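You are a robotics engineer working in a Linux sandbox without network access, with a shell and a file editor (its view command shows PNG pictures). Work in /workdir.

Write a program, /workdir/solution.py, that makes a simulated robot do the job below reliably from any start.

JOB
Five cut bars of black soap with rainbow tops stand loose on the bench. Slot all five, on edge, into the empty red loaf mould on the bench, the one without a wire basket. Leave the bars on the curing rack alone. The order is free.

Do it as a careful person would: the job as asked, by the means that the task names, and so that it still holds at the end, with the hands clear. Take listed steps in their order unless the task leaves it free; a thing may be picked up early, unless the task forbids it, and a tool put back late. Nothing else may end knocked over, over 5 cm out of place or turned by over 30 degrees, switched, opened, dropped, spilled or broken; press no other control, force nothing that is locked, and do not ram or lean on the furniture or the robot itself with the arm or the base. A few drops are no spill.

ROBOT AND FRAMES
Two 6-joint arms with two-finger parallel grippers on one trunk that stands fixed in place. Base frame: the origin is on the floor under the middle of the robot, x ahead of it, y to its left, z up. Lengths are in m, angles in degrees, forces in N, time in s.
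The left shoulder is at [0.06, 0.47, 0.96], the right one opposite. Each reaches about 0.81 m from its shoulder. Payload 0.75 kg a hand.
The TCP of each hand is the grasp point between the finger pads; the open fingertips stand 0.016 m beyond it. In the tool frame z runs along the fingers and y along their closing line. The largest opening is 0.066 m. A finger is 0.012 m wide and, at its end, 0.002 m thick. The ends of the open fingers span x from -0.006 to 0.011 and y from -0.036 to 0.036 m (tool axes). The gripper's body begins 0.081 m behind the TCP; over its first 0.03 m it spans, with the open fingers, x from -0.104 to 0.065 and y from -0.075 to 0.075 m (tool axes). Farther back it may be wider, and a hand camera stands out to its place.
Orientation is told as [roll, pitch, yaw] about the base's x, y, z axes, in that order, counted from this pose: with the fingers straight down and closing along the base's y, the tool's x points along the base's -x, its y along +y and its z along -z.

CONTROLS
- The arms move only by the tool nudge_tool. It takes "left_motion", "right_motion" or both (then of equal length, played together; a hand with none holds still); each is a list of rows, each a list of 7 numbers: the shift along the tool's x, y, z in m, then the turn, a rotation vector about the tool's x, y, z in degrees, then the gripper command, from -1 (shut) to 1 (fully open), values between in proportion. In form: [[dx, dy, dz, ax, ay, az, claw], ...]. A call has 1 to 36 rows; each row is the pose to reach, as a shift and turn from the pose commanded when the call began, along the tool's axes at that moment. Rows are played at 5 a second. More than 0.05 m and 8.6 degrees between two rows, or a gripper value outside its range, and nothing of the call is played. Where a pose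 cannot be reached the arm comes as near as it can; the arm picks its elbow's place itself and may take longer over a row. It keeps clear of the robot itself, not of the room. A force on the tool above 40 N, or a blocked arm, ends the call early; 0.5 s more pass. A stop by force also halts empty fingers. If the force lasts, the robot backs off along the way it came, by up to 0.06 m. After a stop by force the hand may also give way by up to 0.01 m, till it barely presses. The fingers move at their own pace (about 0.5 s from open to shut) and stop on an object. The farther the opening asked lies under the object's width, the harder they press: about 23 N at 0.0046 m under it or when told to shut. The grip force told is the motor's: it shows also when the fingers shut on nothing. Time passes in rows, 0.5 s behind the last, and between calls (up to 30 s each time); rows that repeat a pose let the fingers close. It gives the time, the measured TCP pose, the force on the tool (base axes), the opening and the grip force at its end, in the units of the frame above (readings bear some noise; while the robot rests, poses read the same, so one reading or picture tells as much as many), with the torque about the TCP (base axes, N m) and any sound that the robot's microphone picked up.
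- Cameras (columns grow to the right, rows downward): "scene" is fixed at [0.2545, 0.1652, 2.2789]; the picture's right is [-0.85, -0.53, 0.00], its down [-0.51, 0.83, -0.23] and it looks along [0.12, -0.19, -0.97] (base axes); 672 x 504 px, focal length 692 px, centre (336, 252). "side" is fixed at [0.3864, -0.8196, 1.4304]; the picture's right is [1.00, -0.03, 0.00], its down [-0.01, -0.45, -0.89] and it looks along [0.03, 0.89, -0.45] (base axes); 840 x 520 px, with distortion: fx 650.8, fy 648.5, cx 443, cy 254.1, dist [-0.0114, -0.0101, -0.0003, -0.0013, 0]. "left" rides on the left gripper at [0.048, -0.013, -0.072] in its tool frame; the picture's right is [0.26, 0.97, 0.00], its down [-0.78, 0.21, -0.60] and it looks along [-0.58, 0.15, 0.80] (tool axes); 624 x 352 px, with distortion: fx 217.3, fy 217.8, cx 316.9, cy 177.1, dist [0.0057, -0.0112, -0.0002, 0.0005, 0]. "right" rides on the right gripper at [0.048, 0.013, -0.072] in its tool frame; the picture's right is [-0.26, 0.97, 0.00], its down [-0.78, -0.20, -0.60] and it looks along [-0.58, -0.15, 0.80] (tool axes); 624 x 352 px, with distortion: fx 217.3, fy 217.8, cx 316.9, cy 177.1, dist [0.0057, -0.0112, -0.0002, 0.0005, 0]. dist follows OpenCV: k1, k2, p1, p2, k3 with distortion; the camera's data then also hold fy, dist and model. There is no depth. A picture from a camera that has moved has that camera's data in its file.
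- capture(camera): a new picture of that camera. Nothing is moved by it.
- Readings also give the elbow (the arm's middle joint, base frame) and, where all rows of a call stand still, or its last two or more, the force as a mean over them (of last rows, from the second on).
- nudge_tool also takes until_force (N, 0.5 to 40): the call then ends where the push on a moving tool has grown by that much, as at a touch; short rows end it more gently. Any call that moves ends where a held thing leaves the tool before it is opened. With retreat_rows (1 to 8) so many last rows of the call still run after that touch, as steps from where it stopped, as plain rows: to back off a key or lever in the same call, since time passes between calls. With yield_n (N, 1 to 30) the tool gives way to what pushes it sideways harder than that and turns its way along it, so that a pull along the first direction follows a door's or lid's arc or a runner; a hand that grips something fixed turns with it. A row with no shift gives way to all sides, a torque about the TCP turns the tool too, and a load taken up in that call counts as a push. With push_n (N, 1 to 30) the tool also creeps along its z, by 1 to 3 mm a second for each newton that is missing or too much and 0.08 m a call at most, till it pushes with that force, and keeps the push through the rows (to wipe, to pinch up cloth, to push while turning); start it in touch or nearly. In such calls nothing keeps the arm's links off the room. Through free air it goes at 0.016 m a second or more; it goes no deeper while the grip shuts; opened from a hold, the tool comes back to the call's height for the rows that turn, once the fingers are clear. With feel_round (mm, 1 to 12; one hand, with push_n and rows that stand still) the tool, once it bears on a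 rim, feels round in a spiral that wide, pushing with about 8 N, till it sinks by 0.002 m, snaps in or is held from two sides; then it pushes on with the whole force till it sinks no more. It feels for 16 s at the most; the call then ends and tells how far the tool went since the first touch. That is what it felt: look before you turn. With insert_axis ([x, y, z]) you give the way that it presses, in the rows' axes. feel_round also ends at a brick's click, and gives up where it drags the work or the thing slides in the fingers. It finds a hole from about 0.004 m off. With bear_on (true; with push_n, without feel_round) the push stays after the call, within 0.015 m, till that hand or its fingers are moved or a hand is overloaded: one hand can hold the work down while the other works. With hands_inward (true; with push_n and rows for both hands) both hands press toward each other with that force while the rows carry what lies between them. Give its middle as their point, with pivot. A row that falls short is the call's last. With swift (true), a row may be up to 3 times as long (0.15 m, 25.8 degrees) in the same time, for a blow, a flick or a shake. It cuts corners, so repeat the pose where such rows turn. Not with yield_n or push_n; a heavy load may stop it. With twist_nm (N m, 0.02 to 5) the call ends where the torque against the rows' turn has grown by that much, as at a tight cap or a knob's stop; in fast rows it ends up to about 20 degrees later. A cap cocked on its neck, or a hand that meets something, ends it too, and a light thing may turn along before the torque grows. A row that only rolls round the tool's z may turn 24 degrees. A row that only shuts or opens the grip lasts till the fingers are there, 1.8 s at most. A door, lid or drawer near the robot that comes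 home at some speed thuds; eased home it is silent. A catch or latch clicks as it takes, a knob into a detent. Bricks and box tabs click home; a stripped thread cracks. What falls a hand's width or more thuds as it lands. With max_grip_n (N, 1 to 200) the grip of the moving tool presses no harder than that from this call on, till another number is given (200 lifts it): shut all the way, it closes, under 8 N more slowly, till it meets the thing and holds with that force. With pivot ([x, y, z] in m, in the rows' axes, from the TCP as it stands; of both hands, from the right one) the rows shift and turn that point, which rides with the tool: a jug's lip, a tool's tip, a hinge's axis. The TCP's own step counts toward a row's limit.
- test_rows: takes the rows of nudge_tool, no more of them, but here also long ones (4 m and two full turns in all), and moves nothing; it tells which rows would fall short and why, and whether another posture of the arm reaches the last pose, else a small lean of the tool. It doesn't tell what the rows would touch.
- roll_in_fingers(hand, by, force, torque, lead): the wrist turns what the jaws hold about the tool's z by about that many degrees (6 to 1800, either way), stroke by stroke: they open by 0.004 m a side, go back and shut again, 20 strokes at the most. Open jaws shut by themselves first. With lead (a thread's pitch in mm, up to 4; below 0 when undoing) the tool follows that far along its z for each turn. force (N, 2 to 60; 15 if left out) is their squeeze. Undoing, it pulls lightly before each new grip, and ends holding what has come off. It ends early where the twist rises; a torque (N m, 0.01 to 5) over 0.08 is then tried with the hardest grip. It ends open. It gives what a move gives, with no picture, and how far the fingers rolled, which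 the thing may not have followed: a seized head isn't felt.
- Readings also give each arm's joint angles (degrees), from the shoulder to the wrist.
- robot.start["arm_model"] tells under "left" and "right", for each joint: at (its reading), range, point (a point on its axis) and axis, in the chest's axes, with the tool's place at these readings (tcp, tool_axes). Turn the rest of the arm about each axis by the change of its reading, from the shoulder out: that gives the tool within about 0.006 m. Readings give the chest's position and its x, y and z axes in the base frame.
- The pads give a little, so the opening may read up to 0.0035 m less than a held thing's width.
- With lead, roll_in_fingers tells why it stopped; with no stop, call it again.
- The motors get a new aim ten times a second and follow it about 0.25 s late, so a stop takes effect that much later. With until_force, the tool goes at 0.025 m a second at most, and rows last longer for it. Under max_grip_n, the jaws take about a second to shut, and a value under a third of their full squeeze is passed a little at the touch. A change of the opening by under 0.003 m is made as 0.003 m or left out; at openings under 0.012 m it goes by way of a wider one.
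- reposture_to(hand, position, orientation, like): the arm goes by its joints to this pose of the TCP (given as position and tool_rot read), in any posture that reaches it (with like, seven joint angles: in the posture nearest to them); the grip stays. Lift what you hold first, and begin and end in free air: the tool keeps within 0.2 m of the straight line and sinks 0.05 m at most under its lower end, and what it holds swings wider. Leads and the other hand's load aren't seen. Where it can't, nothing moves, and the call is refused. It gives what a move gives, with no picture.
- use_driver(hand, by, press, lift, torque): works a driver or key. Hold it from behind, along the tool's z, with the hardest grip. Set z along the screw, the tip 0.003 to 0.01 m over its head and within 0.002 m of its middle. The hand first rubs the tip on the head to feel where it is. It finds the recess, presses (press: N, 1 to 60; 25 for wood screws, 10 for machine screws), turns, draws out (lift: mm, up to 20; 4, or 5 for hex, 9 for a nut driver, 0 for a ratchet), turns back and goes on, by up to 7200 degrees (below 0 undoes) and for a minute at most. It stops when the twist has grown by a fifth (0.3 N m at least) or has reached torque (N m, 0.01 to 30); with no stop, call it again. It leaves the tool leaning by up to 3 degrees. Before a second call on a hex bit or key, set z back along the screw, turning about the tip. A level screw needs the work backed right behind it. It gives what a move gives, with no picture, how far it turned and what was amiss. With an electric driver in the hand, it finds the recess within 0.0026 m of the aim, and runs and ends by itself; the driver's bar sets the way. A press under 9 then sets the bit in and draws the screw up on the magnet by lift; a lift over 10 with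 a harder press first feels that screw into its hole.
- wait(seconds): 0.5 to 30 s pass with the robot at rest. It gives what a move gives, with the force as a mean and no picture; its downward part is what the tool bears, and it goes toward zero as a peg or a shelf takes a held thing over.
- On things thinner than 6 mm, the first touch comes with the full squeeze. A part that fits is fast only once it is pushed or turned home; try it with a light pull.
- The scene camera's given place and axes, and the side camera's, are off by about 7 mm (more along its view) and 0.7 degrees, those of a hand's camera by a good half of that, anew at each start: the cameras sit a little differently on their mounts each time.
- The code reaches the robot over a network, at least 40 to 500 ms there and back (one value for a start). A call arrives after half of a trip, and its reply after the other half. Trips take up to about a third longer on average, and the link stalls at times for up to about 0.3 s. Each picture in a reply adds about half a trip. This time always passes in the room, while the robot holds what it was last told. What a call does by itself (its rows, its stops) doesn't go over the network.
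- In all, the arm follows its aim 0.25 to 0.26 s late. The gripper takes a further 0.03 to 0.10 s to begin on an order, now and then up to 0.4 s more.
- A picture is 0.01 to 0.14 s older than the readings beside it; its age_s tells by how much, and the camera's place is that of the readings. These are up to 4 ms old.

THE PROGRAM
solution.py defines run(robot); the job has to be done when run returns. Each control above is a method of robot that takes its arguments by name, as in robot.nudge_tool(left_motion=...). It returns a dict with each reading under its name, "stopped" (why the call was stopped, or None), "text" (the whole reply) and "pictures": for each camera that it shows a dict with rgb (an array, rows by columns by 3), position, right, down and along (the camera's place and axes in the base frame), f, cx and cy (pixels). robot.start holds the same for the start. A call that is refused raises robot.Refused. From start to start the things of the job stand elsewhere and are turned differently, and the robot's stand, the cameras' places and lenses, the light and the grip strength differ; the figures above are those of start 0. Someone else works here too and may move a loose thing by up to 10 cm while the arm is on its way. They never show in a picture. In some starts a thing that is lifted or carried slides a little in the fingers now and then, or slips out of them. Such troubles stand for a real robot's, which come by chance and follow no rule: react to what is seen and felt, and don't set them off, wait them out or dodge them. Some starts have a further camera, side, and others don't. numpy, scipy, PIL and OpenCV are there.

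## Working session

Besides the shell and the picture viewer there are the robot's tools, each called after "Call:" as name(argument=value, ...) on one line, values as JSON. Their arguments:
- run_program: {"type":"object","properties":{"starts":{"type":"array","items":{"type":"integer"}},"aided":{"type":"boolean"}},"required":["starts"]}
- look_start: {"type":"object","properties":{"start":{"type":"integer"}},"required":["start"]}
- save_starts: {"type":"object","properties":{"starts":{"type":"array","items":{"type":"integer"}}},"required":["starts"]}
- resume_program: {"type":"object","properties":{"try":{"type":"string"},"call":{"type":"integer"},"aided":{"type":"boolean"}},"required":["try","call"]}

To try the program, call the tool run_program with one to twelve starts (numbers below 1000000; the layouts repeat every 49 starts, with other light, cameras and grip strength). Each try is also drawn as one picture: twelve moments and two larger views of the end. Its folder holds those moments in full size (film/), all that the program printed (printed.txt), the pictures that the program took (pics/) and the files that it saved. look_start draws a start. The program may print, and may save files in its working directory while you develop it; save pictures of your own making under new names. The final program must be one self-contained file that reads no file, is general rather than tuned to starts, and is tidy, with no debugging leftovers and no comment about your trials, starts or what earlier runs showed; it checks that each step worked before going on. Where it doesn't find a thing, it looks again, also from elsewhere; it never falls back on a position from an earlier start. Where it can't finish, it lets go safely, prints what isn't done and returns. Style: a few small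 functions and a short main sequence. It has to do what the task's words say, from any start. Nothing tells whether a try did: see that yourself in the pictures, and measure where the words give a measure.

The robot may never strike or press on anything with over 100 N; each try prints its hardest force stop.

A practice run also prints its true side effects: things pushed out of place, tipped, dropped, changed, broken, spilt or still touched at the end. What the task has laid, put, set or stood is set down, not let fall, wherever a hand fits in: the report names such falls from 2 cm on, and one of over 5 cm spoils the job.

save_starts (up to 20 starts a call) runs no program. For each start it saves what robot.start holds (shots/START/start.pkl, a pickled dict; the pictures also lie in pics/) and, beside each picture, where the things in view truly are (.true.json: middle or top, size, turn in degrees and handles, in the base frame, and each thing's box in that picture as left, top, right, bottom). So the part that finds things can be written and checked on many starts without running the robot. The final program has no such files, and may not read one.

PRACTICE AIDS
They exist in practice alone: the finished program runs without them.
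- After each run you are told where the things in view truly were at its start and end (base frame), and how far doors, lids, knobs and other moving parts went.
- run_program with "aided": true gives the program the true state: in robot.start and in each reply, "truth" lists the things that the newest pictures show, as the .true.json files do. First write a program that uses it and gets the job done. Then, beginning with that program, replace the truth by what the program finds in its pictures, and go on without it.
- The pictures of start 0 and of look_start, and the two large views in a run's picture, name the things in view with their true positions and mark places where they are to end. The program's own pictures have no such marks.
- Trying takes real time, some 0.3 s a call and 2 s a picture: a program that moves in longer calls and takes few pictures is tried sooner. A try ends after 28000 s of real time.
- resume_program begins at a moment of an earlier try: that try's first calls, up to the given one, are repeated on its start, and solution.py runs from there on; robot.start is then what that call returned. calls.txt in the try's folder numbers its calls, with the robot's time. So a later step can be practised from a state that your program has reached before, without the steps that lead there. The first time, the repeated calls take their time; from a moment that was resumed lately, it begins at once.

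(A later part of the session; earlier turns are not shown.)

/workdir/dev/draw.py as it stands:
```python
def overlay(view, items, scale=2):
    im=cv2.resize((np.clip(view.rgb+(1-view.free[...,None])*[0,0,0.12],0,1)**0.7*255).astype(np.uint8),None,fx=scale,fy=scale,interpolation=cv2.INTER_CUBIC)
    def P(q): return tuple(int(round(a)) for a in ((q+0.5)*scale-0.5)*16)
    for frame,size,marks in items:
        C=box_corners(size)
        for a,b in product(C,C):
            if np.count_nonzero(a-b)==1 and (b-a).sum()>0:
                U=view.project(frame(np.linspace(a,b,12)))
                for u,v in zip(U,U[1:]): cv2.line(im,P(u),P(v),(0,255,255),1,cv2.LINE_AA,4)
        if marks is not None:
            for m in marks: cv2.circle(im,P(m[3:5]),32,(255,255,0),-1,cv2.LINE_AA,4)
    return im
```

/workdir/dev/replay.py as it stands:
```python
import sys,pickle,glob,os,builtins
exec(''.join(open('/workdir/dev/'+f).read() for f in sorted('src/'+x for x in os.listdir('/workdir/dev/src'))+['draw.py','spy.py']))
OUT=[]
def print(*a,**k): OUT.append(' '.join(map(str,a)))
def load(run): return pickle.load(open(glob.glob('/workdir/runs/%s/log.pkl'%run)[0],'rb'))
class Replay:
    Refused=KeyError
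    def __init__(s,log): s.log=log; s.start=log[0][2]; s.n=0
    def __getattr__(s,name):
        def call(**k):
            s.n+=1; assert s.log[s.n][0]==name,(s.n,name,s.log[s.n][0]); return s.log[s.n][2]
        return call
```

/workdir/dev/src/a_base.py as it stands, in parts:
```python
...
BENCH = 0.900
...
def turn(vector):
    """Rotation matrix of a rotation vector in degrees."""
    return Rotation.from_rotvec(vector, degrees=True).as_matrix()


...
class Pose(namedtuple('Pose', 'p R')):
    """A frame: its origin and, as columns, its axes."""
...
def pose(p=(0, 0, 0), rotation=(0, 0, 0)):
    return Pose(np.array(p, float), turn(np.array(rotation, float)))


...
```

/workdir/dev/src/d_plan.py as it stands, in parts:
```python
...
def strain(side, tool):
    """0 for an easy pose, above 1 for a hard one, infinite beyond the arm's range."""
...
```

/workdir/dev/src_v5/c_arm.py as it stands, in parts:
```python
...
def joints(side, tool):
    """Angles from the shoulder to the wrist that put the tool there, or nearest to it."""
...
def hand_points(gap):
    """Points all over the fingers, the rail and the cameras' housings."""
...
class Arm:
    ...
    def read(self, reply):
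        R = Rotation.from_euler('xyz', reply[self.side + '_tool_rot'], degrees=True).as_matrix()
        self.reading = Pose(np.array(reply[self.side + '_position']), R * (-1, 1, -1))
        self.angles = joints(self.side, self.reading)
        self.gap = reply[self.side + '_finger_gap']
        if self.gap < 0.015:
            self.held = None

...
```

```bash
cd /workdir/dev; cat > t_raise.py <<'E'
exec(open('/workdir/dev/replay.py').read())
P=builtins.print
def prising(hinge,roll,tilt,angle,shift=(0,0,0)):
    R=turn(Y*(angle-13))@turn(Z*90*roll)@turn(Y*(180+tilt))
    return hinge@Pose(turn(Y*angle)@(-0.0057,0,0.026)+shift-R@(0.004,-0.033*roll,0.016),R)
def one(yaw):
    rows=[]
    for x in (0.45,0.39,0.33,0.27):
        r=''
        for y in np.arange(0.5,-0.11,-0.05):
            H=pose((x,y,BENCH),Z*yaw); best=(np.inf,'.. ')
            for roll,tilt in product((1,-1),(0,15,-15,30,-30)):
                T=[prising(H,roll,tilt,a) for a in (0,25,50,75)]
                c=max(strain('left',t) for t in T)+(tilt/25)**2
                if c<np.inf and abs(np.diff([joints('left',t) for t in T],axis=0)).max()>60: c=np.inf
                best=min(best,(c,'%d%s '%(min(c,9) if c<99 else 9,'abc'[abs(tilt)//15])))
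            r+=best[1] if best[0]<9 else '.. '
        rows.append(r)
    return rows
from multiprocessing import Pool
Ys=list(range(0,360,30)); R=Pool(2).map(one,Ys)
for k in range(0,12,4):
    P(*['%-39s'%('foot towards %d (y .5 .. -.1)'%y) for y in Ys[k:k+4]],sep='|')
    for i in range(4): P(*[R[j][i] for j in range(k,k+4)],sep='|')
H=pose((0,0,0))
for tilt in (0,15,30,-15,-30): P(tilt,[round(prising(H,1,tilt,a,(0,0,-0.008))(hand_points(0.05))[48*2:,2].min()*1e3) for a in (0,25,50,75)])
E
python3 t_raise.py
```

```text
foot towards 0 (y .5 .. -.1)           |foot towards 30 (y .5 .. -.1)          |foot towards 60 (y .5 .. -.1)          |foot towards 90 (y .5 .. -.1)          
.. .. .. .. .. .. .. .. .. .. .. .. .. |6c 2c 1c 1c 0b 0b 0b 1c 1c 1c 5c .. .. |0b 0b 0a 0a 0a 0a 0a 0b 0b 1c 4c .. .. |0a 0a 0a 0a 0a 0a 0b 0b .. .. .. .. .. 
.. .. .. 6c 3c 2c 1c 1c 4c .. .. .. .. |2c 1c 0b 0b 0b 0b 0b 0b 0b 0b 1c 2c .. |0b 0a 0a 0a 0a 0a 0a 0a 0b 0b 1c .. .. |0a 0a 0a 0a 0a 0a 0a 0a .. .. .. .. .. 
5c 5c 3c 1c 1c 1c 1c 1c 1c 1c 5c .. .. |1c 0b 0b 0a 0a 0a 0a 0a 0a 0b 0b 1c 2c |0a 0a 0a 0a 0a 0a 0a 0a 0a 0b 3b .. .. |0a 0a 0a 0a 0a 0a 0a 0a 1a .. .. .. .. 
1b 1b 0b 0b 0b 0b 0b 0b 0b 0b 1c 3c .. |0b 0a 0a 0a 0a 0a 0a 0a 0a 0a 0b 0b 1c |0a 0a 0a 0a 0a 0a 0a 0a 0a 0b 1b .. .. |0a 0a 0a 0a 0a 0a 0a 0a 0b .. .. .. .. 
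foot towards 120 (y .5 .. -.1)         |foot towards 150 (y .5 .. -.1)         |foot towards 180 (y .5 .. -.1)         |foot towards 210 (y .5 .. -.1)         
0a 0a 0a 0a 0a 4b .. .. .. .. .. .. .. |0a 0b 0b 0b 1c 2c .. .. .. .. .. .. .. |1c 1c 1c 0b 0b 4b 4a .. .. .. .. .. .. |0b 0a 0a 0a 0a 0a 0a 0b 0b 1c 1c 7c .. 
0a 0a 0a 0a 0a 0b 0b 6b .. .. .. .. .. |0a 0b 0b 1c 1c 1c 1c 6b .. .. .. .. .. |1c 1c 0b 0b 0b 0a 0a 0a 0b 5b .. .. .. |0b 0a 0a 0a 0a 0a 0a 0a 0b 0b 1c 1c .. 
0a 0a 0a 0a 0a 0b 0b 1c 5c .. .. .. .. |0a 0a 0b 0b 1c 1c 0b 0b 6b .. .. .. .. |0b 0b 0b 0b 0a 0a 0a 0a 0a 0b 1c 2c .. |0b 0a 0a 0a 0a 0a 0a 0a 0a 0a 0b 1c 5c 
0a 0a 0a 0a 0b 0b 1c 1c 1c 4c .. .. .. |0a 0a 0b 0b 0b 0b 0b 0b 0b 3a .. .. .. |0b 0b 0b 0a 0a 0a 0a 0a 0a 0a 0b 1c 3c |0a 0a 0a 0a 0a 0a 0a 0a 0a 0a 0b 1c 4c 
foot towards 240 (y .5 .. -.1)         |foot towards 270 (y .5 .. -.1)         |foot towards 300 (y .5 .. -.1)         |foot towards 330 (y .5 .. -.1)         
0a 0a 0a 0a 0a 0a 0a 0b 1c 3c .. .. .. |0a 0a 0a 0a 0b 0b 1c 4c .. .. .. .. .. |0b 0b 0b 1c 2c .. .. .. .. .. .. .. .. |2c 5c .. .. .. .. .. .. .. .. .. .. .. 
0a 0a 0a 0a 0a 0a 0a 0b 0b 1c .. .. .. |0a 0a 0a 0a 0b 0b 1c 1c .. .. .. .. .. |0a 0b 0b 1c 1c 7c .. .. .. .. .. .. .. |1c 2c 6c .. .. .. .. .. .. .. .. .. .. 
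0a 0a 0a 0a 0a 0a 0a 0a 0b 1c 5c .. .. |0a 0a 0a 0a 0a 0b 1c 1c 7c .. .. .. .. |0a 0a 0b 0b 1c 5c .. .. .. .. .. .. .. |0b 1c 2c 8c .. .. .. .. .. .. .. .. .. 
0a 0a 0a 0a 0a 0a 0a 0b 0b 1c 3c .. .. |0a 0a 0a 0a 0a 0b 1c 2c 8c .. .. .. .. |0a 0a 0a 0b 1c 5c .. .. .. .. .. .. .. |0a 0b 1b 4c 4c 4c 4c 5c 7c .. .. .. .. 
0 [81, 97, 60, 9]
15 [72, 88, 52, 5]
30 [46, 61, 40, -2]
-15 [75, 91, 54, 6]
-30 [55, 70, 44, 0]
```

```bash
cd /workdir; ls; ls dev dev/src; wc -l dev/src/*; cat dev/build.sh; cat dev/exp.sh
```

```text
__pycache__
dev
pics
runs
shots
solution.py
start0
dev:
build.sh
cal.pkl
col.py
dims.py
draw.py
e1.py
e2.py
e3.py
e4.py
e5.py
e6.py
e7.py
exp.sh
lagdata.py
lay.py
layouts.py
lib0.py
m.py
mk_set.py
mk_trk.py
mont.py
reach.py
replay.py
show.py
sm.py
spy.py
src
src_v1
src_v2
src_v3
src_v4
src_v5
st.sh
t_cal.py
t_cal2.py
t_cal3.py
t_edge.py
t_f.py
t_fall.py
t_fing.py
t_hand.py
t_lag.py
t_lag2.py
t_lag3.py
t_log.py
t_map.py
t_own.py
t_plan.py
t_raise.py
t_refit.py
t_rel.py
t_scene.py
t_slips.py
t_st.py
t_st2.py
t_take.py
t_tau.py
t_trk.py
t_vp.py
t_wrist.py
vis0.py
x_b.py
x_cal.py
x_data.py
x_drag.py
x_g.py
x_head.py
x_lag.py
x_look.py
x_mk.py
x_res.py
x_roll.py
x_settle.py
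x_slip.py
x_t.py
x_topple.py

dev/src:
a_base.py
b_vision.py
c_arm.py
d_plan.py
e_steps.py
  103 dev/src/a_base.py
  244 dev/src/b_vision.py
  253 dev/src/c_arm.py
  152 dev/src/d_plan.py
  303 dev/src/e_steps.py
 1055 total
#!/bin/bash
# usage: build.sh [final]
cd /workdir/dev
if [ "$1" = final ]; then cat src/[a-f]_*.py | grep -v '#D$' > ../solution.py
else cat src/[a-f]_*.py draw.py spy.py > ../solution.py; fi
python3 -m py_compile ../solution.py && python3 -m pyflakes ../solution.py 2>/dev/null; wc -l ../solution.py
#!/bin/bash
cd /workdir/dev; (cat src/[a-f]_*.py draw.py spy.py; echo "$2"; cat $1) > ../solution.py; python3 -m py_compile ../solution.py
```

```bash
cd /workdir/dev; cat src/a_base.py src/b_vision.py
```

```text
"""Slot five bars of soap, crosswise and on edge, into the empty loaf mould."""
from collections import namedtuple
from contextlib import suppress
from itertools import product

import cv2
import numpy as np
from scipy.ndimage import map_coordinates, maximum_filter
from scipy.optimize import least_squares, linear_sum_assignment, minimize
from scipy.spatial.transform import Rotation

COUNT = 5
BENCH = 0.900
WORKPLACE = (0.42, 0), (0.33, 0.6)               # its middle and half its size
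BAR = np.array([0.088, 0.026, 0.065])            # the black body; frames lie in the middle of the foot
BAR_BOX = np.array([0.088, 0.026, 0.073])        # with its ridges
BAR_SOLID = np.array([0.088, 0.026, 0.070])      # as far as these can be pressed on
RIDGE_X = (np.arange(6) - 2.5) * 0.0142
RIDGE_Z = 0.068
RIDGE_HUES = (44, 7, -7, 249, 223, 132)
NOT_RED = (0, 3, 4, 5)                           # the ridges that stand out against the mould
MOULD = np.array([0.308, 0.104, 0.095])
HOLLOW = np.array([0.296, 0.089, 0.095])
FLOOR = 0.006
DEPTH = MOULD[2] - FLOOR
X, Y, Z = np.eye(3)


class Setback(Exception):
    """A step hasn't worked."""


def expect(condition, otherwise):
    if not condition:
        raise Setback(otherwise)


# ---------------------------------------------------------------- geometry

def unit(v):
    return v / np.linalg.norm(v)


def turn(vector):
    """Rotation matrix of a rotation vector in degrees."""
    return Rotation.from_rotvec(vector, degrees=True).as_matrix()


def turn_vector(R):
    return Rotation.from_matrix(R).as_rotvec(degrees=True)


class Pose(namedtuple('Pose', 'p R')):
    """A frame: its origin and, as columns, its axes."""

    def __matmul__(self, other):
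        return Pose(self.p + self.R @ other.p, self.R @ other.R)

    def __call__(self, points):
        return self.p + np.asarray(points) @ self.R.T

    def __add__(self, shift):
        return Pose(self.p + shift, self.R)

    def inverse(self):
        return Pose(-self.R.T @ self.p, self.R.T)


def pose(p=(0, 0, 0), rotation=(0, 0, 0)):
    return Pose(np.array(p, float), turn(np.array(rotation, float)))


def box_corners(size):
    return np.array(list(product((-.5, .5), (-.5, .5), (0, 1)))) * size


def facing(frame, direction):
    """The frame or its half turn, whichever has its x that way."""
    return frame if frame.R[:, 0] @ direction >= 0 else frame @ pose(rotation=Z * 180)


def heading(frame):
    return np.degrees(np.arctan2(frame.R[1, 0], frame.R[0, 0]))


def upright(frame, height):
    """The frame stood straight, about the point at that height."""
    return pose(frame(Z * height) - Z * height, Z * heading(frame))


def resting(R, place):
    """A bar turned so, lying on the bench with its middle over that place."""
    corners = box_corners(BAR_SOLID) @ R.T
    return Pose(np.r_[place[:2] - corners.mean(0)[:2], BENCH - corners[:, 2].min()], R)


def apart(a, b):
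    return np.linalg.norm((a.p - b.p)[:2])


def align(a, b):
    """The least rotation that takes direction a to b."""
    return Rotation.align_vectors([b], [a])[0].as_matrix()


# ---------------------------------------------------------------- seeing

class View:
    """A white-balanced picture with its camera."""

    def __init__(self, picture):
        self.data = picture
        self.camera = Pose(np.array(picture['position']),
                           Rotation.from_matrix(np.array([picture[k] for k in ('right', 'down', 'along')]).T).as_matrix())
        rgb = picture['rgb'].astype(np.float32) / 255
        top, low = rgb.max(2), rgb.min(2)
        grey = rgb[(low > 0.65 * top) & (top > 0.15) & (top < 0.97)]
        if len(grey) > 500:
            rgb = rgb / np.median(grey / grey.mean(1, keepdims=True), axis=0)
        self.rgb = rgb
        self.hue, self.saturation, self.value = cv2.split(cv2.cvtColor(rgb, cv2.COLOR_RGB2HSV))
        self.ridges = [self.colour(hue, spread, 0.07) for hue, spread in zip(RIDGE_HUES, (17, 12, 12, 18, 16, 35))]
        r, g, b = cv2.split(cv2.GaussianBlur(rgb, (0, 0), 0.8))
        self.red = np.clip((r - g - abs(b - g - 0.2 * (r - g))) / (r + g + 0.05) * 8 - 0.3, 0, 1)
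        self.dark = -cv2.GaussianBlur(rgb.min(2), (0, 0), 0.7)
        self.tints = np.log(np.array([r, g, b]) + 0.04)
        self.tints -= self.tints.mean(0)
        self.free = np.ones_like(self.red)

    def colour(self, hue, spread, darkest):
        """How much each pixel shows this hue, from 0 to 1."""
        off = (self.hue - hue + 180) % 360 - 180
        return (np.exp(-(off / spread) ** 4) * np.clip((self.saturation - 0.2) / 0.15, 0, 1)
                * np.clip(2 * self.value / darkest - 1, 0, 1))

    def project(self, points):
        d = self.data
        seen = self.camera.inverse()(points)
        x, y = np.moveaxis(np.clip(seen[..., :2] / np.maximum(seen[..., 2:], 1e-3), -9, 9), -1, 0)
        k1, k2, p1, p2, k3 = d.get('dist', np.zeros(5))
        r = np.minimum(x * x + y * y, 3)
        gain = 1 + r * (k1 + r * (k2 + r * k3))
        return np.stack([d['f'] * (x * gain + 2 * p1 * x * y + p2 * (r + 2 * x * x)) + d['cx'],
                         d.get('fy', d['f']) * (y * gain + 2 * p2 * x * y + p1 * (r + 2 * y * y)) + d['cy']], -1) - 0.5

    def hide(self, corners):
        """Rule out what lies behind a convex thing."""
        outline = cv2.convexHull(self.project(corners).astype(np.int32))
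        cv2.fillConvexPoly(self.free, outline, 0)
        cv2.polylines(self.free, [outline], True, 0, 16)

    def shows(self, pixels, margin=2):
        return np.all((pixels > margin) & (pixels < np.array(self.value.shape[::-1]) - 1 - margin), axis=-1)


def sample(image, pixels):
    return map_coordinates(image, [pixels[..., 1], pixels[..., 0]], order=1)


def flat_grid(centre, half, height, step):
    """Points of a level plane round a centre; rows run along x."""
    xs, ys = (c + np.arange(-h, h + step / 2, step) for c, h in zip(centre, half))
    return np.stack(np.meshgrid(xs, ys, [height], indexing='ij'), -1)[:, :, 0]


def shifted(image, by):
    return cv2.warpAffine(image, np.float32([[1, 0, -by[1]], [0, 1, -by[0]]]), image.shape[::-1])


def find_rainbows(view, centre, half, step=0.002, least=0.86):
    """Bars round a centre, best first, by their six ridges in the order of the rainbow."""
    grid = flat_grid(centre, half, BENCH + RIDGE_Z, step)
    pixels = view.project(grid)
    maps = [np.sqrt(cv2.GaussianBlur(sample(c, pixels), (0, 0), 0.0035 / step)) for c in view.ridges]
    yaws = np.arange(0, 360, 4)
    scores = np.array([sum(shifted(m, turn(Z * yaw)[:, 0] * x / step) for m, x in zip(maps, RIDGE_X)) / 6 for yaw in yaws])
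    best, bars = scores.max(0), []
    while best.max() > least:
        i, j = np.unravel_index(best.argmax(), best.shape)
        bar = pose(grid[i, j] - Z * RIDGE_Z, Z * yaws[scores[:, i, j].argmax()])
        bars.append(fit_ridges(view, bar, (0.01, 0.01, 0), (0, 0, 20)))
        best[np.all(abs(bar.inverse()(grid)[..., :2]) < (0.06, 0.024), axis=-1)] = 0
    return bars


def find_red_box(view, centre, half, yaws, step=0.004):
    """The place and turn at which the mould's outline covers the most red, and how well it does."""
    grid = flat_grid(centre, np.add(half, 0.18), BENCH + MOULD[2], step)
    plain = np.clip(view.rgb.min(2) / 0.15 - 1, 0, 1) * (1 - view.red)
    evidence = sample((view.red - plain) * view.free, view.project(grid))
    patch = flat_grid((0, 0), (0.18, 0.18), 0, step)
    found = []
    for yaw in yaws:
        out = (abs(patch @ turn(Z * yaw))[..., :2] - MOULD[:2] / 2).max(-1)
        kernel = np.clip(-out / step, -1, 1) * np.where(out < -0.02, 0.3, out < 0.02)
        scores = cv2.matchTemplate(evidence, np.float32(kernel / abs(kernel).sum()), cv2.TM_CCORR)
        place = np.unravel_index(scores.argmax(), scores.shape)
        found.append((scores.max(), yaw, grid[tuple(np.add(place, len(patch) // 2))]))
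    score, yaw, top = max(found, key=lambda f: f[0])
    return pose(top - Z * MOULD[2], Z * yaw), score


def box_edges(size, eye):
    """The edges that outline a box seen from a point: start, end, outward direction."""
    edges = []
    corners = box_corners(size)
    middle = corners.mean(0)
    for a, b in product(corners, corners):
        if np.count_nonzero(a - b) == 1 and (b - a).sum() > 0:
            out = np.sign(a - middle) * (a == b)
            if sorted((out * (eye - a))[out != 0] > 0) == [False, True]:
                edges.append((a, b, out))
    return edges


def edge_marks(view, frame, edges, feature, inside, reach, spacing):
    """Where a feature drops most steeply across each edge, within a reach in pixels.

    Marks are rows of model point (3), pixel (2) and the direction in the picture that counts (2)."""
    marks = [np.zeros((0, 7))]
    steps = np.arange(-reach - 1, reach + 1.1, 0.25)
    for a, b, out in edges:
        points = np.linspace(a, b, int(np.linalg.norm(b - a) / spacing) + 3)[1:-1]
        pixels = view.project(frame(points))
        normal = (view.project(frame(points + (b - a) * 0.01)) - pixels) @ [[0, 1], [-1, 0]]
        normal *= np.sign((normal * (view.project(frame(points + out * 0.001)) - pixels)).sum(1, keepdims=True))
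        normal /= np.linalg.norm(normal, axis=1, keepdims=True) + 1e-9
        line = pixels[:, None] + normal[:, None] * steps[:, None]
        drop = (sample(feature, line - normal[:, None]) - sample(feature, line + normal[:, None]))
        drop *= sample(inside, line - 2 * normal[:, None]) * sample(view.free, line) * view.shows(line, 3)
        peak = drop.argmax(1)
        good = (drop.max(1) > 0.035) & (abs(steps[peak]) <= reach) & (sample(view.free, pixels) > 0.9)
        marks.append(np.column_stack([points, pixels + normal * steps[peak, None], normal])[good])
    return np.vstack(marks)


def ridge_marks(view, bar):
    """Marks at the middles of a bar's ridges."""
    marks = [np.zeros((0, 7))]
    for k in NOT_RED if bar.R[2, 2] > 0.5 else ():
        grid = flat_grid((RIDGE_X[k], 0), (0.012, 0.02), RIDGE_Z, 0.0005)
        weight = sample(view.ridges[k], view.project(bar(grid))) ** 2
        if weight.mean() > 0.04:
            middle = view.project(bar(np.tensordot(weight, grid) / weight.sum()))
            marks += [[RIDGE_X[k], 0, RIDGE_Z, *middle, *direction] for direction in np.eye(2)]
    return np.vstack(marks)


def fit(view, guess, marks_at, reaches, shift, tilt):
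    """Move a frame onto its marks. It may be off by about shift (m) and tilt (degrees)."""
    def moved(x):
        return Pose(guess.p + x[:3] * shift, turn(x[3:] * tilt) @ guess.R)

    def misses(x):
        return ((view.project(moved(x)(marks[:, :3])) - marks[:, 3:5]) * marks[:, 5:]).sum(1)

    x = np.zeros(6)
    for reach in reaches:
        marks = marks_at(moved(x), reach)
        for scale in np.array([1, 0.5, 0.3, 0.3]) * reach:
            miss = misses(x)
            J = np.array([misses(x + d) - miss for d in np.eye(6) * 1e-3]).T / 1e-3
            weight = (3 / reach) / (1 + (miss / scale) ** 2) ** 2
            x -= np.linalg.solve(J.T * weight @ J + np.eye(6), J.T * weight @ miss + x)
    return moved(x), marks[abs(misses(x)) < max(1.5, reaches[-1] / 2)]


def fit_ridges(view, guess, shift, tilt):
    return fit(view, guess, lambda bar, _: ridge_marks(view, bar), (3, 3, 3), shift, tilt)[0]


def fit_mould(view, guess, reaches, shift, tilt):
    feature = cv2.GaussianBlur(view.rgb[..., 0] - view.rgb[..., 1], (0, 0), 0.7)
    coarse = cv2.GaussianBlur(view.red, (0, 0), 1.5)

    def marks_at(mould, reach):
        edges = box_edges(MOULD, mould.inverse()(view.camera.p))
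        return edge_marks(view, mould, edges, coarse if reach > 3 else feature, view.red, reach, 0.005)

    return fit(view, guess, marks_at, reaches, shift, tilt)


def find_mould(view):
    mould, score = find_red_box(view, WORKPLACE[0], (0.25, 0.4), np.arange(-90, 90, 4))
    return fit_mould(view, mould, (10, 6, 4), (0.03, 0.03, 0), (0, 0, 8))[0] if score > 0.35 else None


def fit_bar(view, guess, reaches, shift, tilt):
    inside = np.clip(2 + view.dark / 0.25, 0, 1)

    def marks_at(bar, reach):
        edges = [(a, b, out) for a, b, out in box_edges(BAR, bar.inverse()(view.camera.p)) if out[2] <= 0 or out[0]]
        return np.vstack([ridge_marks(view, bar), edge_marks(view, bar, edges, view.dark, inside, reach, 0.004)])

    return fit(view, guess, marks_at, reaches, shift, tilt)


def outline_match(view, bar, shifts):
    """For each shift of a bar, how much of its outline would part dark from pale."""
    edges = box_edges(BAR_SOLID, bar.inverse()(view.camera.p))
    points = np.vstack([np.linspace(np.r_[a, out], np.r_[b, out], int(np.linalg.norm(b - a) / 0.007) + 2)[1:-1] for a, b, out in edges])
    inner, outer = (view.project(bar(points[:, :3] + points[:, 3:] * d) + shifts[:, None]) for d in (-0.003, 0.004))
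    dark, pale, free = -sample(view.dark, inner), -sample(view.dark, outer), sample(view.free, outer)
    contrast = np.clip((pale - dark) / (pale + dark + 0.05) / 0.3, -1, 1)
    return (contrast * free + 0.4 * (1 - free)).mean(1)


def ridge_match(view, bar):
    """How well the colours of the rainbow show where a bar's ridges would be, from whichever side."""
    near = np.array(list(product((-0.003, 0, 0.003), (-0.011, 0, 0.011), (0.066, 0.069, 0.072))))
    return np.mean([sample(colour, view.project(bar(near + X * x))).mean() ** 0.5 for colour, x in zip(view.ridges, RIDGE_X)])


def find_fallen(view, centre, half, step=0.004):
    """Bars round a centre that lie flat, stand on end or are upside down, best first."""
    grid = flat_grid(centre, half, BENCH + 0.03, step)
    pixels = view.project(grid)
    pale = -sample(view.dark, pixels)
    around = cv2.morphologyEx(cv2.medianBlur(pale, 5), cv2.MORPH_CLOSE, np.ones((int(0.12 / step) | 1,) * 2))
    blobs = cv2.GaussianBlur(np.clip(3.5 - 5 * pale / (around + 0.01), 0, 1) * sample(view.free, pixels), (0, 0), 0.018 / step)
    global DBG; DBG = blobs  #D
    shifts = flat_grid((0, 0), (0.028, 0.028), 0, step).reshape(-1, 3)
    middle, found = Z * BAR_SOLID[2] / 2, []
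    for spot in grid[(blobs == maximum_filter(blobs, 11)) & (blobs > 0.3)]:
        guesses = [resting(turn(Z * yaw) @ turn(way), spot) for way, yaw in product((X * 90, Y * 90, X * 180), range(0, 180, 9))]
        scores = np.array([outline_match(view, guess, shifts) for guess in guesses])
        k, shift = np.unravel_index(scores.argmax(), scores.shape)
        flips = [(guesses[k] + shifts[shift]) @ pose(middle, flip) @ pose(-middle) for flip in np.eye(4, 3) * 180]
        bar = max(flips, key=lambda b: ridge_match(view, b))
        found.append((scores.max(), np.round(sorted(ridge_match(view, b) for b in flips), 2), fit_bar(view, bar, (5, 3, 2), (0.005, 0.005, 0), (0, 0, 5))[0]))
    return sorted(found, key=lambda f: -f[0])


def imprint(view, bar):
    """How the colour changes along a bar's top, whatever the light."""
    pixels = view.project(bar(flat_grid((0, 0), (0.046, 0.01), RIDGE_Z, 0.001)))
    colour = np.dstack([sample(tint, pixels) for tint in view.tints])
    change = np.diff(cv2.GaussianBlur(colour, (0, 0), 1.5, sigmaY=1), axis=0)
    change /= np.sqrt(cv2.GaussianBlur((change ** 2).sum(-1), (0, 0), 4) + 0.001)[..., None]
    return change.ravel() / (np.linalg.norm(change) + 1e-6)


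def is_bare(view, place):
    """Whether only the pale bench shows where a bar would stand."""
    pixels = view.project(place(flat_grid((0, 0), (0.055, 0.025), 0, 0.003)))
    taken = (sample(view.saturation, pixels) > 0.3) | (sample(view.value, pixels) < 0.1)
    return np.mean(taken * sample(view.free, pixels)) < 0.03
```

```bash
cd /workdir/dev; cat src/c_arm.py src/d_plan.py
```

```text
# ---------------------------------------------------------------- the arms

SHOULDER = {'left': np.array([0.06, 0.47, 0.96]), 'right': np.array([0.06, -0.47, 0.96])}
UPPER_ARM, FOREARM, HAND = 0.3059, 0.300, 0.1997
JOINT_RANGE = np.array([[-170, -85, 3, -170, -100, -173], [170, 78, 160, 170, 124, 173]])
JOINT_DOUBT = np.array([1.2, 0.7, 0.7, 2.5, 2.5, 2.5])      # degrees by which the readings may be off
FRICTION = np.array([0.12, 0.1, 0.41, 0.14, 0.19, 0.16])     # degrees by which a joint trails its command
SAG = np.array([0, 3.8, 1.0, 4.5, 3.7, 0])                  # and sinks, for each metre of the hand's leverage
OPEN = 0.066
CLEAR = 0.12                # a height over the bench that clears the mould and the bars
# The two edges of an open finger that its camera sees against the background: start, end, outward direction.
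FINGER_EDGES = np.array([[(0.0100, 0.0336, 0.012), (0.0166, 0.0475, -0.02), (1, 1, 0)],
                         [(-0.0006, 0.0324, 0.012), (-0.0116, 0.0353, -0.02), (-1, -1, 0)]])


def joints(side, tool):
    """Angles from the shoulder to the wrist that put the tool there, or nearest to it."""
    wrist = tool.p - HAND * tool.R[:, 2] - SHOULDER[side]
    d = min(np.linalg.norm(wrist), UPPER_ARM + FOREARM - 0.002)
    heading, slope = np.arctan2(wrist[1], wrist[0]), np.arctan2(np.hypot(*wrist[:2]), wrist[2])
    upper = slope - np.arccos((UPPER_ARM ** 2 + d * d - FOREARM ** 2) / (2 * UPPER_ARM * d))
    fore = slope + np.arccos((FOREARM ** 2 + d * d - UPPER_ARM ** 2) / (2 * FOREARM * d))
    hand = Rotation.from_euler('ZY', [heading, fore]).inv() * Rotation.from_matrix(tool.R)
    return np.degrees([heading, upper, fore - upper, *hand.as_euler('ZYZ')])


def tool_at(side, q):
    upper, fore = (Rotation.from_euler('ZY', [q[0], a], degrees=True).as_matrix() for a in (q[1], q[1] + q[2]))
    R = fore @ Rotation.from_euler('ZYZ', q[3:], degrees=True).as_matrix()
    return Pose(SHOULDER[side] + UPPER_ARM * upper[:, 2] + FOREARM * fore[:, 2] + HAND * R[:, 2], R)


def stretch(side, tool):
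    return np.linalg.norm(tool.p - HAND * tool.R[:, 2] - SHOULDER[side])


def within_reach(side, tool, most=0.55):
    """The pose, drawn level towards the shoulder as far as need be."""
    inward = unit((SHOULDER[side] - tool.p + HAND * tool.R[:, 2]) * (1, 1, 0))
    return next((tool + inward * d for d in np.arange(0, 0.3, 0.002) if stretch(side, tool + inward * d) < most), tool)


def lag(side, q, way):
    """How far from their commands the joints come to rest after turning this way."""
    heights = np.array([tool_at(side, q + d)(Z * -0.1)[2] for d in np.eye(7, 6)])
    lever = np.degrees(heights[6] - heights[:6])
    shoulder = np.eye(6)[1]
    return SAG * lever - 0.38 * shoulder - way * (FRICTION + 2.2 * shoulder * abs(lever))


def stairs(at, step, way):
    """A step of the joints in parts, each with the ways in which they turn.

    In a nearly straight arm, the friction of shoulder and elbow reads as a great force while they turn opposite ways.
    So there they take turns, the one that lifts first."""
    if at[2] + min(step[2], 0) > 45 or way[1] == way[2]:
        return [(step, way)]
    senses = sorted(set(way[1:3][step[1:3] != 0])) or [way[1]]
    count = int(min(abs(step[1]), abs(step[2]) / 2)) + 1
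    parts = []
    for sense in senses:
        ways = np.r_[way[0], sense, sense, way[3:]]
        share = np.where(np.isin(range(6), (1, 2)), way == sense, 1 / len(senses))
        parts += [(0 * step, ways), (share * step / count, ways)]
    return parts * count


def line(a, b, step, angle=4):
    """Poses from a to b, without a."""
    rotation = turn_vector(b.R @ a.R.T)
    n = int(max(np.linalg.norm(b.p - a.p) / step, np.linalg.norm(rotation) / angle)) + 1
    return [Pose(a.p + (b.p - a.p) * t, turn(rotation * t) @ a.R) for t in np.arange(1, n + 1) / n]


def finger_corners(gap):
    """The two fingers, each as the corners of a wedge in the tool frame."""
    wedge = [(x, gap / 2 + y, z) for xs, ys, z in (((-0.002, 0.011), (0, 0.003), 0.016), ((-0.029, 0.025), (0.007, 0.030), -0.047))
             for x in xs for y in ys]
    return [np.array(wedge) * (1, sign, 1) for sign in (1, -1)]


def hand_points(gap):
    """Points all over the fingers, the rail and the cameras' housings."""
    fingers = [np.linspace(f[:4], f[4:], 12).reshape(-1, 3) for f in finger_corners(gap)]
    rail = list(product((-0.022, 0.018), np.linspace(-0.075, 0.075, 9), [-0.074]))
    housings = [(x, y, z) for x, z in ((-0.04, -0.085), (-0.07, -0.1), (-0.103, -0.094), (-0.118, -0.118), (0.06, -0.075))
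                for y in (-0.024, 0, 0.024)]
    return np.vstack([*fingers, rail, housings])


class Arm:
    """One arm. It makes up for its joints' friction and for what their readings are off by."""

    def __init__(self, robot, side):
        self.robot, self.side = robot, side
        self.error, self.bias, self.way = np.zeros((3, 6))
        self.claw, self.held, self.imprint = 1.0, None, None
        self.read(robot.start)
        self.eye = self.reading.inverse() @ View(robot.start['pictures'][side]).camera
        self.rest(robot.start)

    def read(self, reply):
        R = Rotation.from_euler('xyz', reply[self.side + '_tool_rot'], degrees=True).as_matrix()
        self.reading = Pose(np.array(reply[self.side + '_position']), R * (-1, 1, -1))
        self.angles = joints(self.side, self.reading)
        self.gap = reply[self.side + '_finger_gap']
        if self.gap < 0.015:
            self.held = None

    def rest(self, reply):
        """Command the arm to where it is, so that the pose from which its rows count is known."""
        self.read(reply)
        self.aim = self.reading
        with suppress(self.robot.Refused):
            self.read(self.robot.reposture_to(hand=self.side, position=reply[self.side + '_position'],
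                                              orientation=reply[self.side + '_tool_rot'],
                                              like=reply[self.side + '_joint angles']))

    @property
    def pose(self):
        return tool_at(self.side, self.angles + self.error)

    @property
    def grip(self):
        """The tool in the frame of the held bar, whose x points to the wrist."""
        expect(self.held, 'the bar has slipped out')
        return facing(self.held, -X).inverse()

    def play(self, aims, **options):
        """Run through these commanded poses; False if the arm was stopped or fell short."""
        for first in range(0, len(aims), 20):
            part = aims[first:first + 20]
            steps = [self.aim.inverse() @ aim for aim in part]
            rows = [[*s.p.tolist(), *turn_vector(s.R).tolist(), self.claw] for s in steps]
            reply = self.robot.nudge_tool(**{self.side + '_motion': rows}, **options)
            if reply['stopped'] or 'out of reach' in reply['text']:
                self.rest(reply)
                return False
            self.read(reply)
            self.aim = part[-1]
        return True

    def follow(self, path, learn=0.3):
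        """Run through joint angles, each joint led by what it lags in the way that it turns."""
        at, aims = self.angles, [self.aim]
        for goal in path - self.error:
            step = np.where(abs(goal - at) > 0.1, goal - at, 0)
            for part, self.way in stairs(at, step, np.where(step, np.sign(step), self.way)):
                at = at + part
                command = (at - lag(self.side, at, self.way) - self.bias).clip(*JOINT_RANGE)
                aims += line(aims[-1], tool_at(self.side, command), 0.045, 8)
        done = self.play(aims[1:] + aims[-1:])
        if done:
            self.bias += learn * np.clip(self.angles - at, -1, 1)
        return done

    def move(self, *goals, step=0.03, **options):
        """Straight from goal to goal."""
        poses = [self.pose]
        for goal in goals:
            poses += line(poses[-1], goal, step)
        return self.follow(np.array([joints(self.side, p) for p in poses[1:]]), **options)

    def headroom(self, tool):
        """How high the lowest point of the hand and its load would be over the bench."""
        load = [self.held(box_corners(BAR))] if self.held else []
        return tool(np.vstack([hand_points(self.gap), *load]))[:, 2].min() - BENCH

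    def rise(self):
        """Up and out of everything on the bench."""
        start = self.pose
        for most in np.maximum(stretch(self.side, start), (0.58, 0.58, 0, 0, 0)):
            lack = CLEAR - self.headroom(self.pose)
            if lack < 0.008:
                return
            heights = self.pose.p[2] - start.p[2] + lack * np.array([0.3, 0.6, 1])
            self.move(*(within_reach(self.side, start + Z * h, most) for h in heights), step=0.02, learn=0)
        raise Setback('the hand does not come up')

    def swing(self, goal):
        """By the joints, so that the wrist never winds past its stop, and in an arch over the things on the bench."""
        for _ in range(3):
            self.rise()
            if self.angles[2] < 45:
                self.move(within_reach(self.side, self.pose))
            a, b = self.angles + self.error, joints(self.side, goal)
            t = np.linspace(0, 1, int(np.linalg.norm((b - a) * (1.2, 1.2, 1, 0.9, 0.9, 0.9)) / 6) + 2)
            for arch in range(0, 30, 3):
                path = a + np.outer(t, b - a) - np.outer(arch * np.sqrt(abs(np.sin(np.pi * t))), np.eye(6)[1])
                heights = [self.headroom(tool_at(self.side, q)) for q in path]
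                if min(heights) >= min(heights[0], heights[-1], 0.145) - 0.001:
                    break
            if self.follow(path[1:]):
                return
        raise Setback('the arm is held up')

    def park(self):
        """Out to the side, clear of the bench and of the view from above."""
        self.swing(tool_at(self.side, [70 * np.sign(SHOULDER[self.side][1]), -5, 85, 0, 92, np.clip(self.angles[5], -160, 160)]))

    def fingers(self, gap, **options):
        self.claw = 2 * gap / OPEN - 1
        return self.play([self.aim] * 3, **options)

    def look(self):
        view = View(self.robot.capture(camera=self.side)['pictures'][self.side])
        view.camera = self.pose @ self.eye
        for corners in finger_corners(self.gap):
            view.hide(self.pose(corners))
        return view

    def find_fingers(self, views):
        """Work out how the camera sits from the open fingers' outlines in pictures that it took."""
        view = View(views[-1].data)
        view.camera = self.eye
        dark = np.min([v.dark for v in views], axis=0)
        edges = [edge * (1, sign, 1) for edge in FINGER_EDGES for sign in (1, -1)]
        fingers, marks = fit(view, pose(), lambda f, reach: edge_marks(view, f, edges, dark, view.free, reach, 0.003),
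                             (14, 8, 4, 2), 0.003, 0.3)
        print('   fingers', self.side, fmt(fingers), len(marks))  #D
        if len(marks) > 25:
            self.eye = fingers.inverse() @ self.eye

    def take(self, bar):
        """Note how a bar lies in the fingers that have just shut on it."""
        view, held = self.look(), self.pose.inverse() @ bar
        held = Pose(np.zeros(3), align(held.R[:, 1], Y * np.sign(held.R[1, 1]))) @ held
        bar, marks = fit_bar(view, self.pose @ (held + -Y * held.p[1]), (8, 5, 3, 2), 0.003, 0.3)
        self.held, self.imprint = self.pose.inverse() @ bar, imprint(view, bar)
        shot('take', view, [(bar, BAR, marks)])  #D

    def track(self):
        """Look, and follow the held bar as it slides and turns between the pads."""
        expect(self.held, 'the bar has slipped out')
        view, tool = self.look(), self.pose

        def slid(x):
            return pose((x[0] / 1000, 0, x[1] / 1000), Y * x[2]) @ self.held

        def mismatch(x):
            return 1 - imprint(view, tool @ slid(x)) @ self.imprint

        start = min(product(range(-14, 15, 2), range(-8, 17, 4), range(-42, 43, 6)), key=mismatch)
        best = minimize(mismatch, start, method='Nelder-Mead',
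                        options=dict(initial_simplex=start + 2 * np.eye(4, 3), xatol=0.05, fatol=1e-4))
        print('      track', np.round(best.x, 1), round(best.fun, 2), 'gap', self.gap)  #D
        if best.fun >= 0.5: shot('untracked', view, [])  #D
        expect(best.fun < 0.5, 'the bar does not show in the fingers')
        self.held = slid(best.x)
        view.hide((tool @ self.held)(box_corners(BAR_BOX + Y * 0.002)))
        return view


# ---------------------------------------------------------------- planning

TIP, LEAN = 11, 12          # degrees by which one end and one side of a bar lead into the mould
PLAY, PUSH = 0.008, 0.003   # how far from its wall that end comes down, and how far it is then led past it
# Ways to fill the mould: a cost, each bar's lean away from the one before, their spacing, and the farthest place of entry.
ROWS = ((1.5, 6, 0.047, 0.1), (2.5, 10, 0.041, 0.1), (3.5, 14, 0.036, 0.025), (5, 14, 0.036, -0.011), (6.5, 14, 0.036, -0.047))
HOLDS = list(product((12, 18, 25, 32, 39, 45), (0.060, 0.068)))      # the tool's tilt, and its height on the bar
RELAY = 6                   # the cost of first setting a bar down elsewhere

Grip = namedtuple('Grip', 'side way tool gap')
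Slot = namedtuple('Slot', 'entry seat lean spacing')
Row = namedtuple('Row', 'cost mould slots')


def rows(mould):
    """All ways to fill the mould, from either end. Where a place is too far, the bar goes in nearer and slides along the
    floor, pushing those before it."""
    found = []
    for half, (cost, lean, spacing, farthest) in product((0, 180), ROWS):
        slots = [Slot(min(p, farthest), min(p, farthest + spacing), lean, spacing) for p in spacing * np.arange(3, -1, -1) - 0.047]
        turned = mould @ pose(rotation=Z * half)
        found.append(Row(cost + (turned.R[0, 0] < -0.5), turned, slots + [Slot(-0.096, -0.096, 3, 0.049)]))
    return found


def clearance(points, boxes):
    least = 1.0
    for frame, size in boxes:
        out = abs(frame.inverse()(points) - Z * size[2] / 2) - size / 2
        least = min(least, (np.linalg.norm(np.maximum(out, 0), axis=1) + np.minimum(out.max(1), 0)).min())
    return least


def long_walls(mould):
    thickness = (MOULD[1] - HOLLOW[1]) / 2
    return [(mould @ pose(Y * sign * (HOLLOW[1] + thickness) / 2), np.array([MOULD[0], thickness, MOULD[2]])) for sign in (1, -1)]


def crowding(tool, gap, boxes, room=0.010):
    left = clearance(tool(hand_points(gap)), boxes)
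    return (max(room - left, 0) / 0.006) ** 2 + (max(0.002 - left, 0) / 0.002) ** 2


def strain(side, tool):
    """0 for an easy pose, above 1 for a hard one, infinite beyond the arm's range."""
    d = stretch(side, tool)
    if d > 0.6:
        return np.inf
    bend, roll = abs(joints(side, tool)[4:])
    if bend > 123 or roll > 172:
        return np.inf
    return (np.maximum([(d - 0.53) / 0.028, (bend - 108) / 7, (30 - bend) / 10, (roll - 155) / 8], 0) ** 3).sum()


def hold(tilt, height, lean=0, twist=0):
    """The tool in the frame of a bar whose x points to the wrist. The more it tilts, the farther along it grips."""
    along = -0.004 - 0.0005 * max(tilt - 15, 0)
    return pose((along, 0, 0.056), Z * twist) @ pose(rotation=X * lean) @ pose(Z * (height - 0.056), Y * (180 + tilt))


def in_slot(mould, along, lean, side, height=0.0, tip=0.0, play=0.0005):
    """A bar in its slot, its x to the wrist. The end on that side, which tips down, is this high over the floor
    and has this much play to its wall."""
    frame = facing(mould @ pose((along, 0, FLOOR), Z * 90), SHOULDER[side] - mould.p)
    away = np.sign(frame.R[:, 1] @ mould.R[:, 0])
    R = turn(Y * tip) @ turn(X * lean * away)
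    corner = np.array([1, -away, 0]) * BAR / 2
    return frame @ Pose(np.array([HOLLOW[1] / 2 - play, corner[1], height]) - R @ corner, R)


def drawn_back(tool, way, point):
    """The tool shifted that way until its camera sees the point beyond the fingers."""
    normal = tool.R @ unit(X + 0.16 * Z)
    return tool + way * max((point - tool((0.048, 0, -0.072))) @ normal / (way @ normal), 0)


def placing_cost(side, tool, mould, slot, boxes=()):
    """How hard it is to reach a slot with the tool held so on the bar."""
    seated = in_slot(mould, slot.seat, slot.lean, side) @ tool
    entering = [in_slot(mould, slot.entry, LEAN, side, *way) @ tool for way in ((DEPTH + 0.008, TIP), (DEPTH - 0.012, 0))]
    cost = 2.5 * max(strain(side, p) for p in (seated, *entering))
    return cost if cost == np.inf else cost + crowding(seated, 0.033, boxes) + crowding(seated, 0.033, long_walls(mould), 0.007)


def likeness(tool, others):
    return sum(np.exp(-(apart(tool, o) / 0.03) ** 2 - (turn_vector(tool.R.T @ o.R) ** 2).sum() / 15 ** 2) for o in others)


def best_grip(side, tilt, height, bar, boxes, failed=()):
    """The cost of the easiest grip on a bar with this arm and hold, and that grip. It shuns tool poses that have failed."""
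    best = (np.inf, None)
    for lean, twist, way in product((0, 8, -8, 16, -16, 23, -23), (0, 12, -12), (bar.R[:, 0], -bar.R[:, 0])):
        cost = ((tilt - 26) / 16) ** 2 + (height - 0.06) * 90 + (lean / 9) ** 2 + abs(twist) / 15
        if cost < best[0]:
            tool = hold(tilt, height, lean, twist)
            cost += strain(side, facing(bar, way) @ tool + Z * 0.025) + 6 * likeness(facing(bar, way) @ tool, failed)
        if cost < best[0]:
            for spare in (0, 0.007, 0.02):
                gap = 0.035 + 0.0002 * (abs(lean) + abs(twist)) + spare
                total = cost + crowding(facing(bar, way) @ tool, gap, boxes) + 0.004 / (spare + 0.004)
                best = min(best, (total, Grip(side, way, tool, gap)), key=lambda b: b[0])
    return best


def plan(bench, choices):
    """Of these rows of slots the easiest to fill, the bar and grip to begin with, and whether it goes straight in."""
    bars, ways = bench.bars, list(product(SHOULDER, HOLDS))
    now = [[best_grip(side, *held, bar, bench.solids(but=bar), bench.failed) for side, held in ways] for bar in bars]
    later = np.array([[best_grip(side, *held, bar, [(bench.mould, MOULD)])[0] for side, held in ways] for bar in bars])
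    grip_costs = np.array([[cost for cost, _ in grips] for grips in now]) + [bench.mishaps[side] for side, _ in ways]
    passing_costs = grip_costs + [((tilt - 39) / 10) ** 2 for _, (tilt, _) in ways]
    plans = []
    for row in choices:
        first = grip_costs + [[placing_cost(side, hold(*held), row.mould, row.slots[0], bench.solids(but=bar)[1:])
                               for side, held in ways] for bar in bars]
        placing = np.array([[placing_cost(side, hold(*held), row.mould, slot) for side, held in ways] for slot in row.slots])
        direct = np.array([first, *(later + placing[1:, None])]).min(2)
        relayed = RELAY * (1 + bench.relays) + np.minimum(passing_costs.min(1) + placing.min(1, keepdims=True), 1000)
        relayed[0] += [1 + 10 * apart(bar, row.mould) for bar in bars]
        costs = np.minimum(direct, relayed)
        slot_order, bar_order = linear_sum_assignment(costs[:len(bars)])
        k = bar_order[0]
        plans.append((row.cost + costs[slot_order, bar_order].sum(), row, k, first[k], relayed[0, k]))
    _, row, k, first, relayed = min(plans, key=lambda p: p[0])
    passing = now[k][passing_costs[k].argmin()][1]
    expect(passing, 'no hand reaches the bar')
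    if first.min() > relayed:
        relayed = RELAY * (1 + bench.relays) + spare_place(passing.side, passing.tool, bench, row.slots[0], but=bars[k])[0]
    return (row, bars[k], passing, False) if first.min() > relayed else (row, bars[k], now[k][first.argmin()][1], True)


def spare_place(side, tool, bench, slot, but=None):
    """The bare place on the bench from which it's easiest to take the bar in the hand to its slot, and its cost."""
    boxes = bench.solids(but)
    takers = sorted((placing_cost(s, hold(*held), bench.mould, slot) + ((held[0] - 26) / 16) ** 2, s, held)
                    for s, held in product(SHOULDER, HOLDS[::2]))[:5]
    best = (np.inf, None)
    for x, y, yaw in product(bench.front + np.arange(0.03, 0.22, 0.02), np.arange(-0.3, 0.31, 0.02), range(0, 360, 15)):
        place = pose((x, y, BENCH), Z * yaw)
        foot = place(flat_grid((0, 0), BAR[:2] / 2, 0, 0.0125).reshape(-1, 3))
        cost = strain(side, place @ tool + Z * 0.025) + 0.01 / max(foot[:, 0].min() - bench.front, 1e-4)
        if cost < best[0] and clearance(foot, boxes) > 0.02:
            cost += crowding(place @ tool, 0.036, boxes, 0.018) + 20 * (not is_bare(bench.view, place))
            for (more, taker, held), half in product(takers, (0, 180)):
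                again = place @ pose(rotation=Z * half) @ hold(*held)
                total = cost + min(more + strain(taker, again + Z * 0.025), 50)
                if total < best[0]:
                    best = min(best, (total + crowding(again, 0.042, boxes, 0.016), place), key=lambda b: b[0])
    print('   spare cost %.1f' % best[0])  #D
    return best
```

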